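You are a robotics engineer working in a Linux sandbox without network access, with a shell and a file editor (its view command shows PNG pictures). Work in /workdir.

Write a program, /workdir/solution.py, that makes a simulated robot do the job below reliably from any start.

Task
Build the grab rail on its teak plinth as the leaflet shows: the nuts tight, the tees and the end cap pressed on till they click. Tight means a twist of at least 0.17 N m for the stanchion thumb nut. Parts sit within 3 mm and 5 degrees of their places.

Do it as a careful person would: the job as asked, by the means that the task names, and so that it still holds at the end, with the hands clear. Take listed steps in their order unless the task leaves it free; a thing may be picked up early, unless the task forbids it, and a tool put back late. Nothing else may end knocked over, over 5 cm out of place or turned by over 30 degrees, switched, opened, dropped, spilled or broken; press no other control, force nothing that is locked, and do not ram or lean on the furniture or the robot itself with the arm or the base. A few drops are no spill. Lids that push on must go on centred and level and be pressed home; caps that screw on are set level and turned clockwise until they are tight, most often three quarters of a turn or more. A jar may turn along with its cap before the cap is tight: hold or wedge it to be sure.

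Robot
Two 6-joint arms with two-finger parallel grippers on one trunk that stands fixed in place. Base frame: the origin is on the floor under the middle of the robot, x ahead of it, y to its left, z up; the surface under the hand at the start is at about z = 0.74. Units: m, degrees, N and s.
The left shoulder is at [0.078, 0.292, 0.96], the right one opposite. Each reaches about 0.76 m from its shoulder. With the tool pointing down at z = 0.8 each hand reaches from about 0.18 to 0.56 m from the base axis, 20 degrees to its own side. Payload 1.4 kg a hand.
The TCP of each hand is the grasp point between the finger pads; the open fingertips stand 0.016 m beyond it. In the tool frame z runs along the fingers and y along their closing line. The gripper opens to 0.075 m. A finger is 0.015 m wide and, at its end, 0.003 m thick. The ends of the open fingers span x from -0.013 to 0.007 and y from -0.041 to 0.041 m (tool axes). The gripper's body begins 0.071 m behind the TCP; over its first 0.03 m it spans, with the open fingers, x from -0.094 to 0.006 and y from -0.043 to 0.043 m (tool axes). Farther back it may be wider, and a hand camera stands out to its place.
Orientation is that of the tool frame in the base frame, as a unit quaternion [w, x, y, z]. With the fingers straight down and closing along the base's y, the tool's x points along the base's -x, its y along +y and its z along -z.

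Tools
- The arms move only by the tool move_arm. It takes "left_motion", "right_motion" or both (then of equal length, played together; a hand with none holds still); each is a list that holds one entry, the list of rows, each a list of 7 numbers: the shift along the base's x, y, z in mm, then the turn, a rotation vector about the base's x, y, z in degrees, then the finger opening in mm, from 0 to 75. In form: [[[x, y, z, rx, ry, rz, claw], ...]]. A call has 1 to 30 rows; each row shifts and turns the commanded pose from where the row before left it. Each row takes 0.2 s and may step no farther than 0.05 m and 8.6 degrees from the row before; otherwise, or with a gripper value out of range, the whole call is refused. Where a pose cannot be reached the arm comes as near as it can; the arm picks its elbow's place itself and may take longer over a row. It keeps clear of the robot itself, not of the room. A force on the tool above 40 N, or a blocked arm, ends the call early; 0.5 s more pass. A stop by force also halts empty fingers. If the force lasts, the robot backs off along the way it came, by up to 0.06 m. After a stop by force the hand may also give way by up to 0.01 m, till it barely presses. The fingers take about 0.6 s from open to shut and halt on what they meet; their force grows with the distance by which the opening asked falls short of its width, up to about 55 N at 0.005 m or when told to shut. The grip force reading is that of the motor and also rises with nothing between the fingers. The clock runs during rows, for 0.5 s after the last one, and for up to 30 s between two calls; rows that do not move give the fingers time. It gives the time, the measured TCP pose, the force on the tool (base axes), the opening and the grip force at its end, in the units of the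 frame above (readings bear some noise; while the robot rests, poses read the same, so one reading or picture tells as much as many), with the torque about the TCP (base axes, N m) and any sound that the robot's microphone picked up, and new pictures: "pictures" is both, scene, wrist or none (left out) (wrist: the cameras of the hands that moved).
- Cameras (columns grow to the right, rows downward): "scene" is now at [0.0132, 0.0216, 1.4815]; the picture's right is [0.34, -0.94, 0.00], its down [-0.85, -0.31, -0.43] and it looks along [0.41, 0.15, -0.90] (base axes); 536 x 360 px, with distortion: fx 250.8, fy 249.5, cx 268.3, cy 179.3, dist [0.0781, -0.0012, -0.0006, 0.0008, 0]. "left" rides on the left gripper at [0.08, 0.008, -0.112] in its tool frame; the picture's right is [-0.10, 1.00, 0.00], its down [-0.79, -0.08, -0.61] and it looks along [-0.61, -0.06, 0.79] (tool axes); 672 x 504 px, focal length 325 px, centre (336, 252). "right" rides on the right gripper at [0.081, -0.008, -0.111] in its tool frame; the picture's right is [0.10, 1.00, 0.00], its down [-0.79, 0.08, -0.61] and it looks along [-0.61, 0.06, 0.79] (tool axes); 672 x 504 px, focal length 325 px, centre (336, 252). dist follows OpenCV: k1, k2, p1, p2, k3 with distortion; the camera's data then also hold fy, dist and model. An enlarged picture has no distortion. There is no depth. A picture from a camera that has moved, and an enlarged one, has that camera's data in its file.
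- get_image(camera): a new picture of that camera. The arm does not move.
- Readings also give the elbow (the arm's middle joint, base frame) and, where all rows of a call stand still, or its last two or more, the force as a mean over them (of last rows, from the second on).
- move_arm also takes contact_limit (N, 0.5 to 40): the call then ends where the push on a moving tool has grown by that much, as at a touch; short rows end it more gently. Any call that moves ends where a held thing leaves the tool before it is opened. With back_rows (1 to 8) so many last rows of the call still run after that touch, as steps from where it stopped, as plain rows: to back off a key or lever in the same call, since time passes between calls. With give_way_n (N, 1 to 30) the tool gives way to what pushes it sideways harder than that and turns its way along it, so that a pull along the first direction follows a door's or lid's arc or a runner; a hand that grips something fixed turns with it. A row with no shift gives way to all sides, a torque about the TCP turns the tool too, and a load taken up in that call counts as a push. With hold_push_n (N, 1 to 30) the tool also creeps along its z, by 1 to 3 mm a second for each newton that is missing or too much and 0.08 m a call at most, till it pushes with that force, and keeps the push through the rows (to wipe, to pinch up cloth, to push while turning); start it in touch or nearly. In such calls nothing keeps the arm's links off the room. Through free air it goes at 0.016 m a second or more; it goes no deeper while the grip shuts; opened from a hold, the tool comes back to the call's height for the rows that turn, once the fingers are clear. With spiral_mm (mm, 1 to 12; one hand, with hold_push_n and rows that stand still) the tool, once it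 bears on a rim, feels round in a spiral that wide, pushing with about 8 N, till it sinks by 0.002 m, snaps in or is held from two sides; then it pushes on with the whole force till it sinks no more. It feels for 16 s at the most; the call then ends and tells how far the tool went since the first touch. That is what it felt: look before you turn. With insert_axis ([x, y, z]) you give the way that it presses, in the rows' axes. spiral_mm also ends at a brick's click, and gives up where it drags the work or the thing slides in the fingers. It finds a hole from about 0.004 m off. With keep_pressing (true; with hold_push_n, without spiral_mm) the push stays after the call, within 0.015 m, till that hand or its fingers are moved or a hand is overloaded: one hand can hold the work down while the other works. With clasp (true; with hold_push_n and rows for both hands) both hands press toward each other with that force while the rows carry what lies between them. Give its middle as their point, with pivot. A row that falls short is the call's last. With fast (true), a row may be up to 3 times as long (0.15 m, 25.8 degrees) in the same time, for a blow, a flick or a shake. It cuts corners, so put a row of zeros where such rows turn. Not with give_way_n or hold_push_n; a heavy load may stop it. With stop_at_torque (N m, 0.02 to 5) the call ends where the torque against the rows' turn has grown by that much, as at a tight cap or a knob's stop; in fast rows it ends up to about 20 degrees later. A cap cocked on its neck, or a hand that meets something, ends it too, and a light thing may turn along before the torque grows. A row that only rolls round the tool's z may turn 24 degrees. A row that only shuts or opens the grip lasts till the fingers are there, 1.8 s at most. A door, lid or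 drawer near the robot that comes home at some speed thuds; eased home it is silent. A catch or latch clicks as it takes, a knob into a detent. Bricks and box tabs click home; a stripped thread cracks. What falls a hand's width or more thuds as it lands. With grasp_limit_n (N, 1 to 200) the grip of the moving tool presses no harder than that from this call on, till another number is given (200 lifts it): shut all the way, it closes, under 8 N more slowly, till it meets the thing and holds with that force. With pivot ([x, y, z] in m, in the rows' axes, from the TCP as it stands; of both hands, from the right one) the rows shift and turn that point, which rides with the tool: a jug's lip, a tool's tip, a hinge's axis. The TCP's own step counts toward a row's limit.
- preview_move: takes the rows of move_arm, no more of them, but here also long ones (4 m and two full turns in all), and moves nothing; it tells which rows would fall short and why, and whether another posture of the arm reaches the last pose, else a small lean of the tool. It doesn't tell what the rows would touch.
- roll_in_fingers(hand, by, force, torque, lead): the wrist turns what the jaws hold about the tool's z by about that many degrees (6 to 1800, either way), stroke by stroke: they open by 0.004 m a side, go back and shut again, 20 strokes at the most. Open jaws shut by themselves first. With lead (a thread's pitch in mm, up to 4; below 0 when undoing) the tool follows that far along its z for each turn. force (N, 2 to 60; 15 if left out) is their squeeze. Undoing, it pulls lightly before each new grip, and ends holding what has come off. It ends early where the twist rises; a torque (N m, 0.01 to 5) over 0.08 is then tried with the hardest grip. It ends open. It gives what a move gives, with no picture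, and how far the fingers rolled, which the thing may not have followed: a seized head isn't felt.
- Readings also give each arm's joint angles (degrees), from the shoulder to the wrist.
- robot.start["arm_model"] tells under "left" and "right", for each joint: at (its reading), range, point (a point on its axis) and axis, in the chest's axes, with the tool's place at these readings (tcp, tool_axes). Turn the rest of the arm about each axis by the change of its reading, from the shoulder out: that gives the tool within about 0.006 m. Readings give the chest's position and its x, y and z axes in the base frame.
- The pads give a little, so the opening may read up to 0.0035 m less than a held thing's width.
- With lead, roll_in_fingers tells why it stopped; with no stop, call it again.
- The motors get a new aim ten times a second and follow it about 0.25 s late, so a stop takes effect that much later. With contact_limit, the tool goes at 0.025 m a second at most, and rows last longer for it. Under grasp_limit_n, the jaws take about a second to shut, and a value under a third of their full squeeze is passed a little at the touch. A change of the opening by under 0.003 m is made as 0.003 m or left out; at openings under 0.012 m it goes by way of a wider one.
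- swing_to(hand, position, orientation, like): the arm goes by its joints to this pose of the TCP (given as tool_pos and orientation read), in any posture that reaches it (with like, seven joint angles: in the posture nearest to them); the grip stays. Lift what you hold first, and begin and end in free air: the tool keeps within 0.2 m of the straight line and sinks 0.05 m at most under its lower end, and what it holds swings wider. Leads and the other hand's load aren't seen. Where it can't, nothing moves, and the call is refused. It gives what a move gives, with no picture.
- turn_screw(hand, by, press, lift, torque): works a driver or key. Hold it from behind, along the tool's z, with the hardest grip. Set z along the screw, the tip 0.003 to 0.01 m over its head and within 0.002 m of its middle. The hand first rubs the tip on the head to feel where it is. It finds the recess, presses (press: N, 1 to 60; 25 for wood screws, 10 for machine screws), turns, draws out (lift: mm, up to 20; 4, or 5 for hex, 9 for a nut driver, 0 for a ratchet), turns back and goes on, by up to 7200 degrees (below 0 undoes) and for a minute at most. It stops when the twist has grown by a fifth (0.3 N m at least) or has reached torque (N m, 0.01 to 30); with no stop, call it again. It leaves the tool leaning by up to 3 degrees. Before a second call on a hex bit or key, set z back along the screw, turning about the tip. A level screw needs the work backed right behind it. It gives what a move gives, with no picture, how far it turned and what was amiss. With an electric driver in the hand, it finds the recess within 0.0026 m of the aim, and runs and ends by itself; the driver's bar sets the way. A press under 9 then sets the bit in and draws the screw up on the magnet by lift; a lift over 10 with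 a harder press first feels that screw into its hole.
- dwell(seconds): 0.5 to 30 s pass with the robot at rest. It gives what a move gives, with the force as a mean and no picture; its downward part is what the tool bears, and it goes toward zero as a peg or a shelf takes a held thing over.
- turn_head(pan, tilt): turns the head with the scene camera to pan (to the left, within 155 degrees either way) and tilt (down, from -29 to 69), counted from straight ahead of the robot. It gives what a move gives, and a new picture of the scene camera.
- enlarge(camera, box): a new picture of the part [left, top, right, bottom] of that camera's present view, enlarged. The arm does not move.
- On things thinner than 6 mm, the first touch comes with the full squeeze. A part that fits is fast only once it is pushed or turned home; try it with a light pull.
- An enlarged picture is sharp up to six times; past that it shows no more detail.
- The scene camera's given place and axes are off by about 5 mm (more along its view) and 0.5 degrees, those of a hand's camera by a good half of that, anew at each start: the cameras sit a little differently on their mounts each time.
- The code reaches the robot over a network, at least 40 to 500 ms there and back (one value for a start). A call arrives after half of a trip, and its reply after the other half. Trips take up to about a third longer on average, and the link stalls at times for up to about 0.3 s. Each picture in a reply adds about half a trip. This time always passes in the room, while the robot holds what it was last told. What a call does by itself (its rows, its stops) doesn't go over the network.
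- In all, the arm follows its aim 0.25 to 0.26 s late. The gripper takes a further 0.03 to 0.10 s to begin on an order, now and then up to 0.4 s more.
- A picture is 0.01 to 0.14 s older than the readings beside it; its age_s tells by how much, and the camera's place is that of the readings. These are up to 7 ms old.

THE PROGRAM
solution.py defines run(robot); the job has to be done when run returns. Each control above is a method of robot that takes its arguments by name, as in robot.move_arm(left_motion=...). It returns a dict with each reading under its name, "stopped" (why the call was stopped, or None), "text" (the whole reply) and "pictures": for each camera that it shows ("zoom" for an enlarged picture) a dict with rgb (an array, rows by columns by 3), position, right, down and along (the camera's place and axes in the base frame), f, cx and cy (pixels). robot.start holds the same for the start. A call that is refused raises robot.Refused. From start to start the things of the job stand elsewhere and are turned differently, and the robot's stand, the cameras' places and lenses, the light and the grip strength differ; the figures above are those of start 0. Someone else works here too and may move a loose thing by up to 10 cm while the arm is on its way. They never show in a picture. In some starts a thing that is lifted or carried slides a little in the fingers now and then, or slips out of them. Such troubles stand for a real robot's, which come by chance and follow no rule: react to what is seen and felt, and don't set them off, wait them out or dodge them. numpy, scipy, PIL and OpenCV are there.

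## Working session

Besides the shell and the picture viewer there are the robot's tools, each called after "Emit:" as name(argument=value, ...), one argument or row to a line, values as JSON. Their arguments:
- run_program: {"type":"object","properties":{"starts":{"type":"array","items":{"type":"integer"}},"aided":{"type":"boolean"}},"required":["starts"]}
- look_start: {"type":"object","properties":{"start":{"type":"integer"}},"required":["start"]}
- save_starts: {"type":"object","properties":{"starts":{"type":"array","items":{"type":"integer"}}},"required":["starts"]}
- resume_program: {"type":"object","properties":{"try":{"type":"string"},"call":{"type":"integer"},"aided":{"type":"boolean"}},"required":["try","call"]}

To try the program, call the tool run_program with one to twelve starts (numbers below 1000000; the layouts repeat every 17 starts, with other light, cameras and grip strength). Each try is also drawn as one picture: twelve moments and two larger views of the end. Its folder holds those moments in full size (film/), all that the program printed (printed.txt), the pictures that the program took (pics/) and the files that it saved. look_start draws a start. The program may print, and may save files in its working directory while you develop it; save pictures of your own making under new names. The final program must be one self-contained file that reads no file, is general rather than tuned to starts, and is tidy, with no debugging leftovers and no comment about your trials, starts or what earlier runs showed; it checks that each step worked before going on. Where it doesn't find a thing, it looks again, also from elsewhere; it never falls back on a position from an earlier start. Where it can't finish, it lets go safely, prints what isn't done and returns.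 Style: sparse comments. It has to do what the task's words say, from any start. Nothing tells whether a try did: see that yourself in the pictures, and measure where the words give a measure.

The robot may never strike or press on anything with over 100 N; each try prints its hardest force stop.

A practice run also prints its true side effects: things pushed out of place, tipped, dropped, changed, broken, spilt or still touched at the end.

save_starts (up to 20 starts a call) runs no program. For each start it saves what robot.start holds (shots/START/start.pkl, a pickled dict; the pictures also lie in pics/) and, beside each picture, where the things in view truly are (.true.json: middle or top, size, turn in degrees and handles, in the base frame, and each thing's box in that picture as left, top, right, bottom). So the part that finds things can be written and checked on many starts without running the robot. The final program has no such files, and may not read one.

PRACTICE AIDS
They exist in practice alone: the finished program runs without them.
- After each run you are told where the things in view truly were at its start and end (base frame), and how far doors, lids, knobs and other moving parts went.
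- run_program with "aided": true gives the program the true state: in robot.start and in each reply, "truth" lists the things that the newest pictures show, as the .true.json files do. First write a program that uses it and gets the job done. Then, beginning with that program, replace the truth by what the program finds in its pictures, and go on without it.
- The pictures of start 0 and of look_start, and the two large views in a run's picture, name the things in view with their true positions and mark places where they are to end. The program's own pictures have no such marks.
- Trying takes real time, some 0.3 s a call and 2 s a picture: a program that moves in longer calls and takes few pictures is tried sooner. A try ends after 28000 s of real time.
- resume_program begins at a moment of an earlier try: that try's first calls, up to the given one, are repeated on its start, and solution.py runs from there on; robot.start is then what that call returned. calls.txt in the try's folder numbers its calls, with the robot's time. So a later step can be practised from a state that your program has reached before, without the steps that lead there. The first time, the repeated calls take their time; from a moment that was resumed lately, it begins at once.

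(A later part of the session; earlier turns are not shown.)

```bash
cd /workdir; cat runs/083_start401/printed.txt | cut -c1-300; cat src/a_math.py src/b_shapes.py src/e_world.py
```

```text
Trying again, for stopped in row 7 (right hand): the held thing left the tool; the commanded pose is now the measured one.
Trying again, for no way to take the stanchion to its place.
Trying again, for no way to take the stanchion to its place.
Trying again, for no way to take the stanchion to its place.
Trying again, for no way to take the stanchion to its place.
Stopped at the right stanchion: no way to take the stanchion to its place. Not done: the right stanchion, nut 1, nut 2, nut 3, nut 4, the left tee, the right tee, the grip and the tube, the end cap, centring the grip
import contextlib
import functools
import itertools
import math

import cv2
import numpy as np
from scipy.spatial import ConvexHull
from scipy.spatial.transform import Rotation

MM = 1e-3
DEG = math.pi / 180
UNITS = np.repeat([MM, DEG], 3)
TABLE = 0.74
EX, EY, EZ = np.eye(3)


class Failed(Exception):
    """A step did not work."""


class Missing(Failed):
    """A thing is not where it was thought to be."""


class Stopped(Failed):
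    """The robot ended a move early."""


# ---------------------------------------------------------------- poses

def rot(v):
    return cv2.Rodrigues(np.asarray(v, float))[0]


def rotvec(R):
    return Rotation.from_matrix(R).as_rotvec()


def pose(p=(0, 0, 0), R=None):
    T = np.eye(4)
    T[:3, 3] = p
    if R is not None:
        T[:3, :3] = R
    return T


def turn(axis, degrees):
    return pose(R=rot(np.asarray(axis) * degrees * DEG))


def shift(x=0.0, y=0.0, z=0.0):
    return pose((x, y, z))


def twist(x):
    return pose(x[:3], rot(x[3:6]))


def inv(T):
    return pose(-T[:3, :3].T @ T[:3, 3], T[:3, :3].T)


def apply(T, P):
    return np.asarray(P) @ T[:3, :3].T + T[:3, 3]


def gap(A, B):
    """Shift and rotation vector, in base axes, that take pose A to pose B."""
    return np.r_[B[:3, 3] - A[:3, 3], rotvec(B[:3, :3] @ A[:3, :3].T)]


def moved(T, d):
    return pose(T[:3, 3] + d[:3], rot(d[3:]) @ T[:3, :3])


def heading(v):
    return math.degrees(math.atan2(v[1], v[0]))


def wrap(degrees, period=360):
    return (degrees + period / 2) % period - period / 2


def norm(v):
    return float(np.linalg.norm(v))


# ---------------------------------------------------------------- shapes (sizes in mm)

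class Solid:
    """A convex body; look names the look of its outline, or is None if it only hides things."""

    def __init__(self, points, look=None):
        hull = ConvexHull(points)
        self.points, self.look = hull.points[hull.vertices], look
        self.planes = np.unique(hull.equations.round(5), axis=0)
        self.faces = hull.points[hull.simplices]

    def hides(self, eye, P, margin):
        a = self.planes[:, :3] @ eye + self.planes[:, 3] - margin
        b = (P - eye) @ self.planes[:, :3].T
        t = -a / np.where(np.abs(b) < 1e-12, 1e-12, b)
        return np.maximum(np.where(b < 0, t, 0).max(1), 0) < np.minimum(np.where(b >= 0, t, 1).min(1), 1)

    def distance(self, P):
        return (P @ self.planes[:, :3].T + self.planes[:, 3]).max(-1)

    def skin(self, spacing):
        points = [self.points]
        for face in self.faces:
            n = math.ceil(np.linalg.norm(face - np.roll(face, 1, 0), axis=1).max() / (0.6 * spacing))
            points.append(np.array([(i, j, n - i - j) for i in range(n + 1) for j in range(n + 1 - i)]) @ face / n)
        points = np.vstack(points)
        return points[np.unique(np.round(points / spacing), axis=0, return_index=True)[1]]


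class Shape:
    """Convex solids, and rims: circles that show as edges from the side their normal points to."""

    def __init__(self, solids, rims=(), spacing=6 * MM):
        self.solids, self.rims, self.spacing = list(solids), list(rims), spacing
        self.points = np.vstack([solid.points for solid in self.solids])
        self.low, self.high = self.points.min(0), self.points.max(0)
        self.middle, self.radius = (self.low + self.high) / 2, norm(self.high - self.low) / 2

    def skin(self):
        return np.vstack([solid.skin(self.spacing) for solid in self.solids])


def assembled(parts):
    return Shape([Solid(apply(T, solid.points), solid.look) for shape, T in parts for solid in shape.solids],
                 [(apply(T, points), T[:3, :3] @ normal, look) for shape, T in parts for points, normal, look in shape.rims])


def circle(radius, z, x=0.0, y=0.0, n=32):
    a = np.arange(n) * 2 * math.pi / n
    return np.c_[x + radius * np.cos(a), y + radius * np.sin(a), np.full(n, z)] * MM


def lathe(profile, x=0.0, y=0.0, n=32):
    return np.vstack([circle(radius, z, x, y, n) for radius, z in profile])


def along_y(points):
    return points[:, [1, 2, 0]]


def box(x, y, z):
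    return np.array(list(itertools.product(x, y, z))) * MM


def rounded_box(x, y, z, radius):
    ball = np.array([v for v in itertools.product((-2, -1, 0, 1, 2), repeat=3) if max(map(abs, v)) == 2], float)
    ball *= radius * MM / np.linalg.norm(ball, axis=1)[:, None]
    inner = box(*[(a + radius, b - radius) for a, b in (x, y, z)])
    return (inner[:, None] + ball).reshape(-1, 3)


def finger(side):
    """Slices of a finger: tool z, back edge, thickness."""
    slices = [(16.5, -5, 3), (0, -22, 7), (-22, -43, 13), (-38, -62, 19), (-52, -95, 24), (-68, -95, 24)]
    return Shape([Solid(np.vstack([box((back, 7), (0, side * thick), (z,)) for z, back, thick in pair]))
                  for pair in (slices[:3], slices[2:4], slices[3:])], spacing=5 * MM)


SIDES = (1, -1)
FINGERS = [finger(side) for side in SIDES]
FINGERTIPS = box((-5, 7), (0,), (15.8,))
FINGER_EDGE = np.array([(7.2, 12.4, -25), (7.1, 7.1, -12), (6.9, 2.4, 15.3), (5.8, 0, 15.8), (-5.9, -0.3, 14.4), (-32.5, 0.6, -17)]) * MM
FINGER_LOOKS = [Shape([Solid(box((0, 5), (0, side * 2), (0, 10)))], [(FINGER_EDGE * (1, side, 1), -EZ, 'dark')]) for side in SIDES]
PALM = Shape([Solid(box((-95, 7), (-43, 43), (-90, -60))), Solid(box((-90, -68), (-16, 16), (-107, -88))),
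              Solid(lathe([(30, -150), (30, -88)], -43, 0, 12))], spacing=12 * MM)
LENS = Shape([Solid(box((-12, 12), (-12, 12), (-16, 10))), Solid(box((-4, 4), (-4, 4), (-8, 0)) + np.repeat(
    [[0, 0, 0], [0.009, 0.075, 0.055]], 4, axis=0))], spacing=8 * MM)
BALL = Shape([Solid(rounded_box((-55, 55), (-55, 55), (-55, 55), 55))])

PLINTH_TOP, STUD_TOP, PAD_TOP, PLATE_TOP, POST_TOP, RAIL_HEIGHT = 23, 46, 31, 34.5, 97, 112.2
PLINTH = Shape([Solid(rounded_box((-72, 72), (-140, 140), (5, PLINTH_TOP), 3.4), 'warm')]
               + [Solid(lathe([(3.1, PLINTH_TOP), (3.1, 44.6), (1.8, STUD_TOP)], 50 * a, 100 * b, 12), 'stud')
                  for a in SIDES for b in SIDES])
PAD = Shape([Solid(box((-66, 66), (-21, 21), (0, 8)), 'dark')], [(circle(3.75, 8, 50 * a), EZ, 'any') for a in SIDES])
STANCHION = Shape([Solid(box((-64, 64), (-19, 19), (0, 3.5)), 'any'), Solid(lathe([(11, 8.5), (11, 64), (9, 66)]), 'any'),
                   Solid(lathe([(16, 3.5), (12, 8.5)]))],
                  [(circle(3.75, 3.5, 50 * a), EZ, 'any') for a in SIDES] + [(circle(9, 66), EZ, 'any'), (circle(16, 3.5), EZ, 'any')])
# Glare or distance can wash the nut's colour out.
NUT, PALE_NUT = (Shape([Solid(lathe([(11.95, 4), (12.45, 4.5), (12.45, 13.5), (11.95, 14)]), look), Solid(lathe([(7, 0), (7, 4)]))],
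                       [(circle(hole, 14), EZ, 'any'), (circle(4.1, 0), -EZ, 'any'), (circle(7.1, 0), -EZ, 'any')])
                 for look, hole in (('gold', 3.6), ('any', 3.2)))
# The flanks of tees and tube mirror the table, so that these may look thinner than they are.
TEE, THIN_TEE = (Shape([Solid(along_y(lathe([(r - 0.5, -20), (r, -19.5), (r, 19.5), (r - 0.5, 20)])), 'any'),
                        Solid(lathe([(r - 0.4, -35), (r - 0.4, -14)]), 'any')],
                       [(along_y(circle(rim, y * a)), a * EY, 'any') for rim, y in ((11.8, 18.8), (14.5, 20)) for a in SIDES]
                       + [(circle(11.5, -33.5), -EZ, 'any'), (circle(14.6, -35), -EZ, 'any')]) for r in (15, 13.4))
DOME = [(14.5, 0), (14.5, 15.2), (12.1, 21), (2, 25.3)]
CAP = Shape([Solid(lathe(DOME), 'dark')])
GRIP = Shape([Solid(along_y(lathe([(16, -76), (16, 76)])), 'any')], [(along_y(circle(12.5, 74.5 * a)), a * EY, 'any') for a in SIDES])
TUBE_LOOKS = [Shape([Solid(along_y(lathe(part)), 'any') for part in (
    [(8.4, -260), (r - 0.8, -258.6), (r, -256.5), (r, -250)], [(r, -250), (r, -190)], [(r, -190), (r, -100)], [(r, -100), (r, 0)], DOME)],
    [(along_y(circle(14.5, 0)), -EY, 'any'), (along_y(circle(8.4, -260)), -EY, 'any')]) for r in (11, 10, 9)]
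TUBE = TUBE_LOOKS[0]
TUBE_TIP = Shape([TUBE.solids[0], Solid(TUBE.solids[1].points)], TUBE.rims[1:])
TUBE_HEAD = Shape([TUBE.solids[-1], Solid(along_y(lathe([(11, -40), (11, 0)])), 'any'), Solid(along_y(lathe([(11.3, -55), (11.3, -39)])))], TUBE.rims[:1])
REST = Shape([Solid(box((-52, 52), (-100, 100), (0, 6)), 'any')]
             + [Solid(box((x - half, x + half), (55 * a - 6, 55 * a + 6), (6, top)))
                for a in SIDES for x, half, top in ((-29, 20, 26), (29, 25, 31))])
LEAFLET = Shape([Solid(np.vstack([box((-96, 96), (-210, 210), (0,)), box((0,), (-210, 210), (265,))]), 'any')])

ROBOT_PLATE = Shape([Solid(box((-70, 155.5), (-408, 408), (870, 893)), 'any')])
ROBOT_MAST = Shape([Solid(box((-100, 20), (-45, 45), (893, 1550)))])
# The stair's handrail and its post, from the table's near left corner.
STAIR = Shape([Solid(box((-25, 35), (25, 85), (-740, 340))),
               Solid(np.vstack([box((x,), (25, 85), (285 + 0.77 * x, 375 + 0.77 * x)) for x in (-25, 800)]))])


# ---------------------------------------------------------------- the things and the room

class Kind:
    """A sort of thing: the ways it can lie, and where fingers may pinch it.

    rests: (pose on a level top, period of its turn there), the handiest last; tumbles: the same, as after a fall.
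    pinches: (point, axis, width, place between the fingers); the fingers close along that axis or, on a round thing, across it."""

    def __init__(self, name, shape, rests, pinches=(), round_=False, tumbles=(), squeeze=200, bias=0.15, weight=0.0):
        self.name, self.shape, self.usual, self.rests, self.pinches = name, shape, rests, [*tumbles, *rests], pinches
        self.round, self.squeeze, self.bias, self.weight = round_, squeeze, bias, weight


def lying(height, axis, degrees):
    return shift(z=height * MM) @ turn(axis, degrees)


FLAT = np.eye(4)
KINDS = {kind.name: kind for kind in [
    Kind('plinth', PLINTH, [(FLAT, 180)]),
    Kind('rest', REST, [(FLAT, 180)]),
    Kind('leaflet', LEAFLET, [(FLAT, 180)]),
    Kind('pad', PAD, [(FLAT, 180)], [((x, 0, 4), EY, 42, (0, 13)) for x in (0, -14, 14, -28, 28)]),
    Kind('stanchion', STANCHION, [(FLAT, 180)], [((0, 0, 48), EZ, 22, (-2, 2))], True, [(lying(19.3, EX, 97.5), 360)]),
    Kind('nut', NUT, [(FLAT, 0)], [((0, 0, h), EZ, 24.6, (0, z)) for h, z in ((9, 8.5), (9, 11.5), (11, 13))], True,
         [(lying(14, EY, 180), 0), (lying(12.45, EY, 90), 360)], bias=1.5),
    Kind('tee', TEE, [(lying(15, EY, 90), 360), (lying(35, EY, 0), 180)], [((0, 0, 0), EY, 40, (-3, 3)), ((0, 0, -10), EZ, 50, (-3, 3))], False,
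         [(lying(20, EX, 90), 360)]),
    Kind('cap', CAP, [(FLAT, 0)], [((0, 0, 9), EZ, 29, (-1, 10))], True, [(lying(25.3, EY, 180), 0), (lying(14.5, EY, 90), 360)], 40),
    Kind('grip', GRIP, [(lying(16, EY, 0), 180)], [((0, y, 0), EY, 32, (-2, 5)) for y in (-25, -12, -36, 0, 12, 25, 36)], True, squeeze=20),
    Kind('tube', TUBE, [(lying(12.5, EX, 0.7), 360)], [((0, y, 0), EY, 22, (-2, 7)) for y in (-112, -100, -124, -88, -136, -76, -64)], True,
         bias=0.5, weight=3.7),
]}


class Thing:
    """A thing on the table, in a hand (grip: its pose in the tool frame) or on the plinth (seat: its pose there)."""

    def __init__(self, name, T):
        self.name, self.kind, self.shape = name, KINDS[name], KINDS[name].shape
        self.pose, self.origin, self.grip, self.seat, self.share = T, T, None, None, 0.0

    @property
    def middle(self):
        return apply(self.pose, self.shape.middle)


class Grasp:
    """A tool pose in a thing's frame; drawn back by over, the fingertips are clear of the thing."""

    def __init__(self, tool, width, cost, over=0.0):
        self.tool, self.width, self.cost, self.over = tool, width, cost, over
        self.opening = min(75, width + 15)


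def pointing(closing, pitch=0.0):
    """Tool orientation with the fingers closing along a level line; pitch leans the hand toward its camera's side."""
    return turn(EZ, heading(closing) - 90) @ turn(EY, 180 - pitch)


def grasps(kind, T):
    """The ways to pinch a thing that lies at T. The fingers close level, or rolled a little about a lying round thing."""
    floor, top = np.sort(apply(T, kind.shape.points)[:, 2])[[0, -1]]
    found = []
    for rank, (point, axis, width, (x, z)) in enumerate(kind.pinches):
        axis = T[:3, :3] @ axis
        if kind.round and abs(axis[2]) > 0.95:
            lines = [(rot(EZ * a * DEG) @ EY, 0) for a in range(0, 360, 10)]
        elif abs(axis[2]) > 0.3:
            lines = []
        elif kind.round:
            lines = [(side * np.cross(axis, EZ), roll) for side in SIDES for roll in range(-30, 31, 10)]
        else:
            lines = [(side * axis, 0) for side in SIDES]
        for (line, roll), pitch in itertools.product(lines, (*range(-40, 41, 5), 44, 47, 50, 52, 54, 55.5)):
            tool = shift(*apply(T, np.multiply(point, MM))) @ turn(axis, roll) @ pointing(line, pitch) @ shift(-x * MM, 0, -z * MM)
            tool[2, 3] += max(0, floor + 1.0 * MM - apply(tool, FINGERTIPS)[:, 2].min())
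            over = (top + 7 * MM - apply(tool, FINGERTIPS)[:, 2].min()) / -tool[2, 2]
            # With its camera behind it, a hand can push the tube farther.
            ahead = kind.name == 'tube' and tool[:3, 0] @ axis < 0
            found.append(Grasp(inv(T) @ tool, width, (pitch / 25) ** 2 + (roll / 15) ** 2 + kind.bias * rank + 8 * ahead, over))
    return found


def hand_parts(arm, claw):
    """The shapes of a hand and their poses in its tool frame."""
    return ([(shape, shift(y=side * claw / 2 * MM)) for shape, side in zip(FINGERS, SIDES)]
            + [(PALM, FLAT), (LENS, arm.mount)])


def link_points(points):
    """The middles of balls that cover an arm, whose forearm begins with a bracket that stands out from the elbow."""
    shoulder, elbow, knuckle = (points[..., k:k + 1, :] for k in (1, 2, 3))
    side = np.cross(elbow - shoulder, knuckle - elbow)
    side /= np.linalg.norm(side, axis=-1, keepdims=True)
    out = np.cross(knuckle - elbow, side)
    bend = elbow + 0.057 * (knuckle - elbow) + 0.231 * out
    return np.concatenate([(shoulder + elbow) / 2, elbow, bend + 0.04 * out + np.array([[-25 * MM], [25 * MM]]) * side,
                           bend + (knuckle - bend) * np.linspace(0.2, 1, 5)[:, None], points[..., 4:6, :]], -2)


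class World:
    def __init__(self, arms):
        self.arms, self.things, self.clutter, self.upset = arms, [], [], False
        self.corner = np.array([0.22, 0.34])
        # How far from where the head sees things the hands find them.
        self.skew = np.zeros(3)

    def all(self, name):
        return [thing for thing in self.things if thing.name == name]

    def one(self, name):
        if not self.all(name):
            raise Missing(f'no {name} is to be seen')
        return self.all(name)[0]

    @property
    def plinth(self):
        return self.one('plinth')

    def mounted(self):
        return [thing for thing in self.things if thing.seat is not None]

    def ways(self, kind):
        """The ways in which a thing may be lying."""
        return kind.rests if self.upset else kind.usual

    def floor(self, point):
        """The height of the plinth or the table under a point."""
        x, y, _ = np.abs(apply(inv(self.plinth.pose), point))
        return TABLE + PLINTH_TOP * MM * (x < 72 * MM and y < 140 * MM)

    def settle(self):
        """Moves what is mounted with the plinth, and what is held with its hand."""
        for thing in self.mounted():
            thing.pose = self.plinth.pose @ thing.seat
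        for arm in self.arms:
            if arm.load:
                arm.load.pose = arm.tool() @ arm.load.grip

    def fixtures(self):
        return [(ROBOT_PLATE, FLAT, 6 * MM), (ROBOT_MAST, FLAT, 6 * MM), (STAIR, shift(*self.corner, TABLE), 12 * MM)]

    def obstacles(self, arm, skip=(), alone=False, tight=False):
        """Shapes, poses and the room to leave round them."""
        self.settle()
        found = self.fixtures() + [(shape, shift(*self.skew), (1 if tight else 3) * MM) for shape in self.clutter]
        found += [(thing.shape, thing.pose, (3 if tight else 10) * MM * (thing.name == 'leaflet'))
                  for thing in self.things if thing is not arm.load and thing not in skip]
        for other in self.arms:
            if other is not arm and not alone:
                found += self.arm_shapes(other, other.q, other.claw)
        return found

    def arm_shapes(self, arm, q, claw):
        tool, points = arm.true_chain(q)
        return ([(shape, tool @ T, 6 * MM) for shape, T in hand_parts(arm, claw)]
                + [(BALL, pose(point), 0.0) for point in link_points(points)])

    def clearance(self, arm, q, claw, obstacles, load=None, most=30 * MM):
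        """For rows of joint angles, the least distance from the arm and its load (shape, grip) to anything; with no claw, fingers aside."""
        tool, points = arm.true_chain(np.atleast_2d(q))
        parts = (hand_parts(arm, 0)[2:] if claw is None else hand_parts(arm, claw)) + ([load] if load else [])
        skin = np.vstack([apply(T, shape.skin) for shape, T in parts])
        links = link_points(points)
        P = np.concatenate([skin @ tool[:, :3, :3].transpose(0, 2, 1) + tool[:, None, :3, 3], links], 1)
        radius = np.concatenate([np.full(len(shape.skin), 3 * MM if shape in (PALM, LENS) else 0) for shape, _ in parts]
                                + [np.full(links.shape[1], 48 * MM)])
        least = np.minimum(P[..., 2] - TABLE - radius, most)
        low, high = P.min(1), P.max(1)
        for shape, T, room in obstacles:
            corners = apply(T, box(*zip(shape.low / MM, shape.high / MM)))
            a, b = corners.min(0) - room - most, corners.max(0) + room + most
            rows = np.flatnonzero(np.all((high > a - 48 * MM) & (low < b + 48 * MM), 1))
            row, column = np.nonzero(np.all((P[rows] + radius[:, None] > a) & (P[rows] - radius[:, None] < b), -1))
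            if len(row):
                row = rows[row]
                near = apply(inv(T), P[row, column])
                distance = np.min([solid.distance(near) for solid in shape.solids], 0) - room - radius[column]
                least[row, column] = np.minimum(least[row, column], distance)
        # The robot keeps its hands off its own plate by the poses that it reads.
        read, skin = arm.chain(np.atleast_2d(q))[0], np.vstack([apply(arm.mount, LENS.points), PALM.skin[::3]])
        plate = ROBOT_PLATE.solids[0].distance(skin @ read[:, :3, :3].transpose(0, 2, 1) + read[:, None, :3, 3])
        return np.minimum(least.min(1), plate.min(1) - 4 * MM)

    def from_fixtures(self, arm, q):
        """For rows of joint angles, the distance from the robot's body and the stair; the least where the arm is too short."""
        return np.where(np.isnan(q[:, 2]), -np.inf, self.clearance(arm, np.nan_to_num(q), None, self.fixtures()))

    def route(self, arm, goal, margin=14 * MM):
        """Joint waypoints to the goal that keep clear of everything, as low as that allows."""
        start, obstacles = arm.middle(), self.obstacles(arm)
        load = (arm.load.shape, arm.load.grip) if arm.load else None
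        claw = arm.width if arm.load else max(arm.claw, arm.width)
        ends = self.clearance(arm, [start, goal], claw, obstacles, load) - 1.5 * MM

        def raised(q, height, aside=(0, 0)):
            up = arm.solve(shift(*aside, height) @ arm.true_chain(q)[0])
            return np.clip(up if up[2] > min(EASY * DEG, q[2]) else q - np.eye(6)[1] * height / 0.6, arm.limits[0] + 4 * DEG, arm.limits[1] - 4 * DEG)

        def way_out(q, least):
            """The posture a little way off to which the room grows best."""
            others = [raised(q, height, aside) for height in (20 * MM, 60 * MM) for aside in box((0, -35, 35), (0, -35, 35), (0,))[:, :2]]
            lines = np.linspace(q, np.nan_to_num(others), 7, axis=1)[:, 1:]
            room = self.clearance(arm, lines.reshape(-1, 6), claw, obstacles, load).reshape(-1, 6)
            return others[np.argmax(np.minimum(room - np.minimum(least + np.arange(1, 7) * 2.5 * MM, margin), 0).min(1) + room[:, -1] / 10)]

        def detours():
            yield []
            for height in np.array([25, 50, 75, 105, 140, 190]) * MM:
                level = max(arm.true_chain(q)[0][2, 3] for q in (start, goal))
                rise = [level + height - arm.true_chain(q)[0][2, 3] - 25 * MM for q in (start, goal)]
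                yield [raised(q, h) for q, h in zip((start, goal), rise) if h > 5 * MM]
            outs = [way_out(q, least) for q, least in zip((start, goal), ends)]
            yield outs
            for height in np.array([40, 80, 130]) * MM:
                yield [outs[0], *(raised(q, height) for q in outs), outs[1]]
            random = np.random.default_rng(0)
            for trial in range(600):
                up = [raised(q, random.uniform(0, 0.1)) if trial % 3 else q + random.normal(size=6) * 6 * DEG for q in (start, goal)]
                up = outs if trial % 5 < 2 else up
                via = (up[0] + up[1]) / 2 + (np.array([0, -12, -5, 0, 0, 0]) + random.normal(size=6) * (8 + trial / 15)) * DEG
                # With the hand leant far to a side, the wrist is near a dead point.
                via[4] = np.clip(via[4], 45 * DEG, 135 * DEG)
                vias = [via] if trial % 2 else [np.r_[via[:5], q[5]] for q in up]
                yield [q for q in (up[0], *vias, up[1]) if arm.room(q) > 2]

        for detour in detours():
            waypoints = [start, *detour, goal]
            if np.isnan(waypoints).any():
                continue
            path = np.vstack([start, arm.steps(waypoints, 14, 4)])
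            run = np.r_[0, np.cumsum(np.linalg.norm(np.diff(arm.chain(path)[0][:, :3, 3], axis=0), axis=1))]
            need = np.minimum(margin, np.minimum(ends[0] + 0.2 * run, ends[1] + 0.2 * (run[-1] - run)))
            if all((self.clearance(arm, path[k::4], claw, obstacles, load) >= need[k::4]).all() for k in (2, 0, 1, 3) if len(path) > k):
                return waypoints[1:]
        if margin > 6 * MM:
            return self.route(arm, goal, 5 * MM)
        raise Failed(f'no clear way for the {arm.name} arm')
```

```bash
cd /workdir; cat src/g_hands.py
```

```text
# ---------------------------------------------------------------- moving things

REACH = 0.715
PARK = np.array([0, -55, 138, 8, 90, 0]) * DEG


class Move:
    """An arm and a grasp that take a thing to a place."""

    def __init__(self, arm, grasp, place):
        self.arm, self.grasp, self.place = arm, grasp, place


def awkward(q):
    """The cost of a wrist that is wound far round, of a stretched arm, and of one that is folded so that its elbow stands out."""
    elbow = q[..., 2] / DEG
    return (q[..., 5] / 3) ** 2 + (np.maximum(elbow - 135, 0) / 20) ** 2 + (np.maximum(EASY + 8 - elbow, 0) / 8) ** 2


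def drawn_back(T, distance):
    return T @ shift(z=-distance)


class Hands(Body):
    def __init__(self, robot):
        super().__init__(robot)
        self.world = World(self.arms)
        self.sight, self.retrying = Sight(self, self.world), False

    def wake(self):
        """Folds both arms out of the scene camera's view; a hand that stands out to the side is lifted in over the stair rail."""
        for arm in self.arms:
            high = np.array([0, -35, 80, 0, 90, 0]) * DEG
            over = [arm.q + np.array([0, -18, 0, -25, 0, 0]) * DEG, np.r_[arm.q[0], high[1:]], high] if arm.q[0] < -10 * DEG else []
            self.follow(arm, over + [PARK])
            self.regain_step(arm)

    def travel(self, arm, q):
        for _ in range(2):
            if not arm.in_step:
                self.regain_step(arm)
            self.follow(arm, self.world.route(arm, q), rest=1)
            note('   travel', arm.name, arm.load and arm.load.name, (arm.middle() - q) / DEG, q / DEG)
            if np.abs(arm.middle() - q).max() < 3 * DEG:
                break
            arm.in_step = False

    def park(self, arm, fold=0):
        q = PARK + np.array([0, 0, 0, fold, 0, 0]) * DEG
        if np.abs(arm.q - q).max() > 3 * DEG and not arm.busy and not (arm.load and arm.load.name == 'tube'):
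            self.travel(arm, q)

    def lines(self, goals, length):
        """Joint paths on which the tools go straight, by at most that many mm a row."""
        moves = {arm: gap(arm.tool(), T) for arm, T in goals.items()}
        count = max(math.ceil(max(norm(d[:3]) / (length * MM), norm(d[3:]) / (5 * DEG), 1)) for d in moves.values())
        paths = {arm: arm.solve(np.array([moved(arm.tool(), d * k / count) for k in range(1, count + 1)])) for arm, d in moves.items()}
        for arm, path in paths.items():
            if arm.room(path).min() < 0.5:
                raise Failed(f'the {arm.name} arm cannot reach')
        return paths

    def glide(self, arm, T, length=15):
        self.play({arm: arm.lead(self.lines({arm: T}, length)[arm])})

    def run_up(self, arm, T, way, again=False):
        """Comes to a pose along a way, with each joint on the side of its play on which going on will keep it.

        Done again, it makes up for the lag that the joints have shown so far."""
        q, behind = arm.solve(np.array([T, shift(*(-8 * MM * way)) @ T]))
        if arm.room(np.array([q, behind])).min() < 0.5:
            raise Failed(f'the {arm.name} arm cannot reach')
        if self.world.clearance(arm, q, None, [(shape, B, 0) for shape, B, _ in self.world.obstacles(arm)], most=0)[0] < -3 * MM:
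            raise Failed(f'no room for the {arm.name} hand')
        if not again:
            arm.sides, arm.lag, arm.run_ups = np.where(np.abs(q - behind) > 0.02 * DEG, np.sign(q - behind), 1), np.zeros(6), 0
        run = arm.sides * np.maximum(np.abs(q - behind), 0.6 * DEG)
        aim, back = arm.aims(q, arm.sides) + arm.lag, arm.aims(q - run, -arm.sides) + arm.lag
        first = np.linspace(arm.aim, back, 2 + int(norm(gap(arm.tool(), T)[:3]) / (12 * MM)))[1:]
        self.play({arm: np.vstack([first, back, aim - np.outer([0.9, 0.65, 0.4, 0.2, 0.07, 0], run)])})
        arm.motion, arm.run_ups = arm.sides.copy(), arm.run_ups + 1
        arm.lag = arm.lag + (q - arm.middle()) / (min(arm.run_ups, 2) + 0.4)
        lag_log(arm, 0)
        note('   run', arm.run_ups, gap(T, arm.tool())[:3] / MM, np.round((q - arm.middle()) * arm.sides / DEG * 100))

    def advance(self, arm, T, length=4):
        """Goes on after a run-up."""
        path, start = self.lines({arm: T}, length)[arm], arm.middle()
        path = np.vstack([path[:-1], (np.vstack([start, path])[-2] + 2 * path[-1]) / 3, path[-1]])
        aims = arm.aims(path, np.sign(path[-1] - start)) + arm.lag
        self.play({arm: np.where(np.abs(path[-1] - start) > 0.3 * DEG, aims, arm.aim + path - start)})

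    def strain(self, arm, T, force):
        """The aims at which the arm's soft joints press with a force, and without a twist, where the tool stands at T."""
        q = arm.solve(T)
        give = arm.jacobian(q, T[:3, 3])[:3].T @ force / STIFFNESS
        return arm.aims(q, np.clip(give / DEAD_BAND, -1, 1)) + give

    def set_claw(self, arm, opening, squeeze=200):
        arm.claw = opening
        self.play({arm: arm.aim[None]}, grasp_limit_n=squeeze)

    def rise(self, arm, height, along=EZ):
        """Lifts the hand, tipping it about its fingers where the wrist has no more room."""
        T, axes = shift(*(height * along)) @ arm.tool(), arm.chain(arm.q)[1][[3, 5]]
        q = arm.solve(np.array([pose(T[:3, 3], rot(axis * tip * DEG) @ T[:3, :3]) for tip in sorted(range(-18, 19, 3), key=abs) for axis in axes]))
        if arm.room(q[0]) > 1:
            self.glide(arm, T, 12)
        elif arm.room(q).max() > 1:
            self.follow(arm, q[arm.room(q) > 1][:1], length=12)
        else:
            self.follow(arm, [arm.middle() - np.array([0, height / 0.6, 0, 0, 0, 0])], length=12)

    def take_view(self, arm, views, obstacles):
        """Goes to the cheapest of the views (cost, target, tool orientation, height in the picture, distance) that it can."""
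        for bend, (_, target, R, height, distance) in itertools.product((EASY, STRETCHED), sorted(views, key=lambda view: view[0])):
            sight = arm.mount[:3, :3] @ np.array([0, -height, 1]) / math.hypot(height, 1)
            T = shift(*(target - R[:3, :3] @ (arm.mount[:3, 3] + distance * sight))) @ R
            q = arm.solve(T)
            if T[2, 3] > TABLE + 0.11 and arm.room(q, bend) > 7 and self.world.clearance(arm, q, arm.claw, obstacles)[0] > 22 * MM:
                self.travel(arm, q)
                return True
        return False

    def overlook(self, arm, target, swing=0, pitch=5, lean=0):
        """Turns a hand's camera on a point from a quarter of a metre off, with the hand swung, pitched and leant about so far."""
        self.park(self.other(arm))
        bearing = heading(target - arm.points[0])
        views = [(2 * (1 - ease) + abs(tip) / 20 + abs(distance - 0.25) * 10, target,
                  turn(EZ, bearing + swing * ease) @ turn(EX, lean * ease) @ pointing(EY, pitch + tip), 0.38, distance)
                 for ease, tip, distance in itertools.product((1, 0.7, 0.4, 0), (0, -12, 12, -24, 24), (0.25, 0.22, 0.28))]
        return self.take_view(arm, views, self.world.obstacles(arm))

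    def calibrate(self, arm):
        """Looks at the plinth from several sides to learn where the arm truly is."""
        side = 1 if arm is self.left else -1
        for swing, pitch, lean in ((0, 5, 0), (60, 5, 0), (25, 30, -20), (-60, 5, 0), (-10, 15, 25)):
            if self.overlook(arm, apply(self.world.plinth.pose, (0, side * 30 * MM, PLINTH_TOP * MM)), side * swing, pitch, side * lean):
                view = self.look(arm)
                self.sight.fingers(arm, view)
                self.sight.plinth(arm, view, 35 * MM)
        if self.sight.calibrator.views[arm] < 3:
            raise Failed(f'the {arm.name} hand does not find the plinth')
        # A wrist that is bent farther than it reads meets its stop early.
        arm.limits[1, 3] = min(arm.limits[1, 3], 87 * DEG - 1.1 * arm.calibration[3])

    def within_reach(self, thing):
        """A thing's pose, drawn in if it seems to lie beyond the longest reach: so far out, places are known less well."""
        way = min((thing.middle - arm.points[0] for arm in self.arms), key=norm) * (1, 1, 0)
        return shift(*way * min(0, REACH / norm(way) - 1)) @ thing.pose

    def reaching(self, arm, T):
        """A tool pose, drawn in by a few mm if the arm is too short for it."""
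        way = arm.points[0] - T[:3, 3]
        poses = np.array([shift(*way / norm(way) * k * MM) @ T for k in range(9)])
        return poses[np.argmax(arm.room(arm.solve(poses)) > 1.5)]

    def moves(self, thing, start, places, arms, need=1, lift=30 * MM * EZ, lean=70, level=False, accept=None):
        """The best move of a thing from a pose to one of the places (pose, cost), where the tool may lean so far; or None.

        At need 1 the arm may be stretched; at need 2 it may also pass closer by what stands about."""
        found = grasps(thing.kind, start)
        if not found or not places:
            return None
        tools, costs = np.array([grasp.tool for grasp in found]), np.array([grasp.cost for grasp in found])
        above = np.array([drawn_back(grasp.tool, grasp.over + 14 * MM) for grasp in found])
        ends, prices = np.array([T for T, _ in places]), np.array([cost for _, cost in places])
        fair = ends[:, 2, :3] @ tools[:, :3, 2].T < -math.cos(lean * DEG)
        if level:
            fair &= np.abs(ends[:, 2, :3] @ tools[:, :3, 1].T) < np.abs(tools[:, :3, 1] @ start[2, :3]) + 0.1
        start = shift(z=max(0, TABLE - lowest(thing.shape, start))) @ start
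        up, bend, options, poses = shift(z=4 * MM), STRETCHED if need else EASY, [], {}
        for arm in (arm for arm in arms if not arm.busy):
            taking = arm.solve(np.stack([up @ start @ tools, start @ above, shift(z=22 * MM) @ start @ tools], -3))
            ease = arm.room(taking, bend).min(-1)
            p, g = np.nonzero(fair & (ease > 2))
            if len(g):
                T = ends[p] @ tools[g]
                giving = arm.solve(np.stack([up @ T, drawn_back(T, 30 * MM), shift(*lift) @ T], -3))
                room = arm.room(giving, bend - 2 * (not need)).min(-1)
                cost = costs[g] + prices[p] + (10 / np.maximum(room, 1)) ** 1.5 + (8 / ease[g]) ** 1.5 + awkward(giving[:, 0]) + awkward(taking[g, 0])
                options += [(cost[k], arm, g[k], p[k], taking[g[k]], giving[k]) for k in np.flatnonzero(room > 4)]
                poses[arm] = self.world.obstacles(arm, [thing], not self.other(arm).busy, need > 1)
        options.sort(key=lambda option: option[0])
        known, accepted = {}, {}

        def clearance(arm, q, opening=None):
            """From all things; with no opening, from the fixtures."""
            key = arm, opening, np.round(q[0] / (0.7 * DEG)).tobytes()
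            if key not in known:
                known[key] = min(self.world.clearance(arm, q, opening, poses[arm], most=8 * MM) if opening else self.world.from_fixtures(arm, q))
            return known[key]

        for margin, play, berth in ((5.5, 15, 15), (5.5, 15, 0), (3.5, 15, 0), (2, 15, 0), (1.5, 8, 0)):
            for _, arm, g, p, taking, giving in options:
                grasp = found[g]
                grasp.opening = min(75, grasp.width + play)
                if berth and min(clearance(arm, taking), clearance(arm, giving)) < berth * MM:
                    continue
                if clearance(arm, taking, grasp.opening) < margin * MM:
                    continue
                if clearance(arm, giving, grasp.width + 8) < min(margin, 4) * MM:
                    continue
                if accept and p not in accepted:
                    accepted[p] = accept(settled(thing.kind, places[p][0]))
                if accepted.get(p, True):
                    return Move(arm, grasp, places[p][0])
        return None

    def approach(self, arm, thing, grasp):
        """Brings the open hand over a thing and measures it; False if it is not where it was thought to be."""
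        self.park(self.other(arm))
        obstacles = self.world.obstacles(arm)
        T = thing.pose @ grasp.tool
        arm.claw = max(grasp.opening, 50)
        views = [arm.solve(drawn_back(T, grasp.over + distance * MM)) for distance in (58, 43, 28, 14)]
        views = [q for q in views if arm.room(q, EASY) > 2] or [q for q in views if arm.room(q) > 2]
        if not views:
            raise Failed(f'no place from which to look at the {thing.name}')
        self.travel(arm, views[int(np.argmax(self.world.clearance(arm, views, arm.claw, obstacles, most=20 * MM)))])
        before = thing.pose
        if not self.sight.loose(self.look_at(arm, thing, 28 * MM), thing, 22 * MM, anyhow=True):
            raise Missing(f'the {thing.name} is not where it was')
        T = self.reaching(arm, thing.pose @ grasp.tool)
        change, q = gap(before @ grasp.tool, thing.pose @ grasp.tool), arm.solve(np.array([T, drawn_back(T, grasp.over + 8 * MM)]))
        return norm(change[:3]) < 6 * MM and norm(change[3:]) < 6 * DEG and arm.room(q).min() > 1

    def pick(self, arm, thing, grasp):
        """Pinches a thing that the hand has approached, and lifts it a little."""
        arm.claw = grasp.opening
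        T, over, thing.origin = self.reaching(arm, thing.pose @ grasp.tool), grasp.over, thing.pose
        self.run_up(arm, drawn_back(T, over), T[:3, 2])
        for _ in range(3):
            if not self.sight.loose(self.look_at(arm, thing), thing, 6 * MM):
                raise Missing(f'the {thing.name} is not where it was')
            T = self.reaching(arm, thing.pose @ grasp.tool)
            miss = norm(gap(arm.tool(), drawn_back(T, over))[:3])
            if miss > 2 * MM:
                self.run_up(arm, drawn_back(T, over), T[:3, 2], again=True)
            if miss < 5 * MM:
                break
        self.advance(arm, T, 5)
        note('pick', thing.name, gap(T, arm.tool())[:3] / MM, arm.force, arm.q / DEG)
        for limit in (2, 3):
            if norm(gap(arm.tool(), T)[:3]) > limit * MM:
                self.run_up(arm, T, T[:3, 2], again=True)
                note('pick again', gap(T, arm.tool())[:3] / MM, arm.force)
        if norm(gap(arm.tool(), T)[:3]) > 4 * MM:
            raise Failed(f'the fingers do not get round the {thing.name}')
        self.close_on(arm, thing, grasp)
        self.rise(arm, 22 * MM)
        self.check_load(arm)

    def close_on(self, arm, thing, grasp):
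        self.set_claw(arm, 0, thing.kind.squeeze)
        if abs(arm.width + 1 - grasp.width) > 4:
            raise Missing(f'the fingers did not close on the {thing.name}')
        grip = inv(arm.tool()) @ thing.pose
        grip[1, 3] = inv(grasp.tool)[1, 3]
        arm.load, arm.way_out, arm.weight, arm.weight_at = thing, EZ, thing.kind.weight, apply(grip, thing.shape.middle)
        thing.grip, thing.seat, thing.share = grip, None, 0.8

    def pinch_seated(self, thing, arms, way, lean=70):
        """Pinches a mounted thing where it sits, with the joints set to go on along a way; gives the arm."""
        move = self.moves(thing, thing.pose, [(thing.pose, 0)], arms, lift=10 * MM * EZ, lean=lean)
        if not move:
            raise Failed(f'the {thing.name} is out of reach')
        arm, grasp = move.arm, move.grasp
        self.park(self.other(arm))
        arm.claw = grasp.opening
        self.travel(arm, arm.solve(drawn_back(thing.pose @ grasp.tool, 45 * MM)))
        self.measure(arm)
        self.glide(arm, thing.pose @ grasp.tool, 8)
        for again in (False, True):
            self.run_up(arm, thing.pose @ grasp.tool, self.world.plinth.pose[:3, :3] @ way, again)
        self.close_on(arm, thing, grasp)
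        return arm

    def check_load(self, arm):
        if not self.holds(arm):
            raise Missing(f'the {arm.load.name} has left the fingers')

    def holds(self, arm):
        return arm.load is not None and arm.width > arm.load.kind.pinches[0][2] - 6

    def release(self, arm, extra=9):
        thing, tool = arm.load, arm.tool()
        thing.pose, arm.load = tool @ thing.grip, None
        self.set_claw(arm, min(75, arm.width + extra + 1))

    def measure(self, arm, load=True):
        """Sees the plinth, and the thing in the hand, with that hand's camera."""
        view = self.look(arm)
        if not self.sight.plinth(arm, view):
            raise Missing('the plinth is not where it was')
        if arm.load:
            self.check_load(arm)
            if load and not self.sight.held(arm, self.look_at(arm, arm.load) if arm.load.shape.radius < SMALL else view):
                raise Missing(f'the {arm.load.name} is not in the fingers as it should be')
        return view

    def seated(self, arm, thing, heights, way=EZ):
        """Measures the plinth and a thing on it, which may stand at these heights (mm) off its seat; gives its pose there, or None."""
        view = self.measure(arm)
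        return self.sight.seated(self.look_at(arm, thing) if thing.shape.radius < SMALL else view, thing, np.outer(heights, way))

    def tool_for(self, arm, seat, offset=(0, 0, 0)):
        """The tool pose that puts its load at a seat on the plinth, shifted by an offset in mm."""
        return self.world.plinth.pose @ shift(*np.multiply(offset, MM)) @ seat @ inv(arm.load.grip)

    def line_up(self, arm, seat, way, distance, points, measure=None, within=1.0 * MM):
        """Brings the held thing to a distance (mm) from its seat, back along a way, with its points in line with their places."""
        for attempt in range(4):
            self.run_up(arm, self.tool_for(arm, seat, way * distance), -self.world.plinth.pose[:3, :3] @ way, attempt > 0)
            (measure or self.measure)(arm)
            error = apply(inv(self.world.plinth.pose) @ arm.load.pose, points) - apply(seat, points)
            note('line_up', attempt, error.ravel() / MM, gap(inv(self.world.plinth.pose) @ arm.load.pose, seat)[3:] / DEG)
            if np.linalg.norm(error - np.outer(error @ way, way), axis=1).max() < within * (1 + attempt / 3):
                break

    def height_over(self, arm, seat, way=EZ):
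        self.world.settle()
        return ((inv(self.world.plinth.pose) @ arm.load.pose)[:3, 3] - seat[:3, 3]) @ way / MM

    def wiggle(self, arm, T, way, radius, pivot=None, push=0.0):
        """Moves the tool round a pose in a spiral, pushing against a way with so many N; about a pivot, the radius is an angle."""
        u = np.cross(way, EX if abs(way[0]) < 0.7 else EZ)
        s = np.linspace(0, 1, 26)
        ring = radius * np.sqrt(s) * np.exp(1j * 2 * math.pi * 3.2 * np.sqrt(s))
        offsets = [z.real * u + z.imag * np.cross(way, u) for z in (*ring, ring[-1] / 2, 0j)]
        moves = [shift(*offset) if pivot is None else pose(pivot, rot(offset)) @ pose(-pivot) for offset in offsets]
        give = arm.jacobian(arm.q, T[:3, 3])[:3].T @ way * -push / STIFFNESS
        self.play({arm: arm.lead(arm.solve(np.array(moves) @ T)) + arm.lag + give})
```

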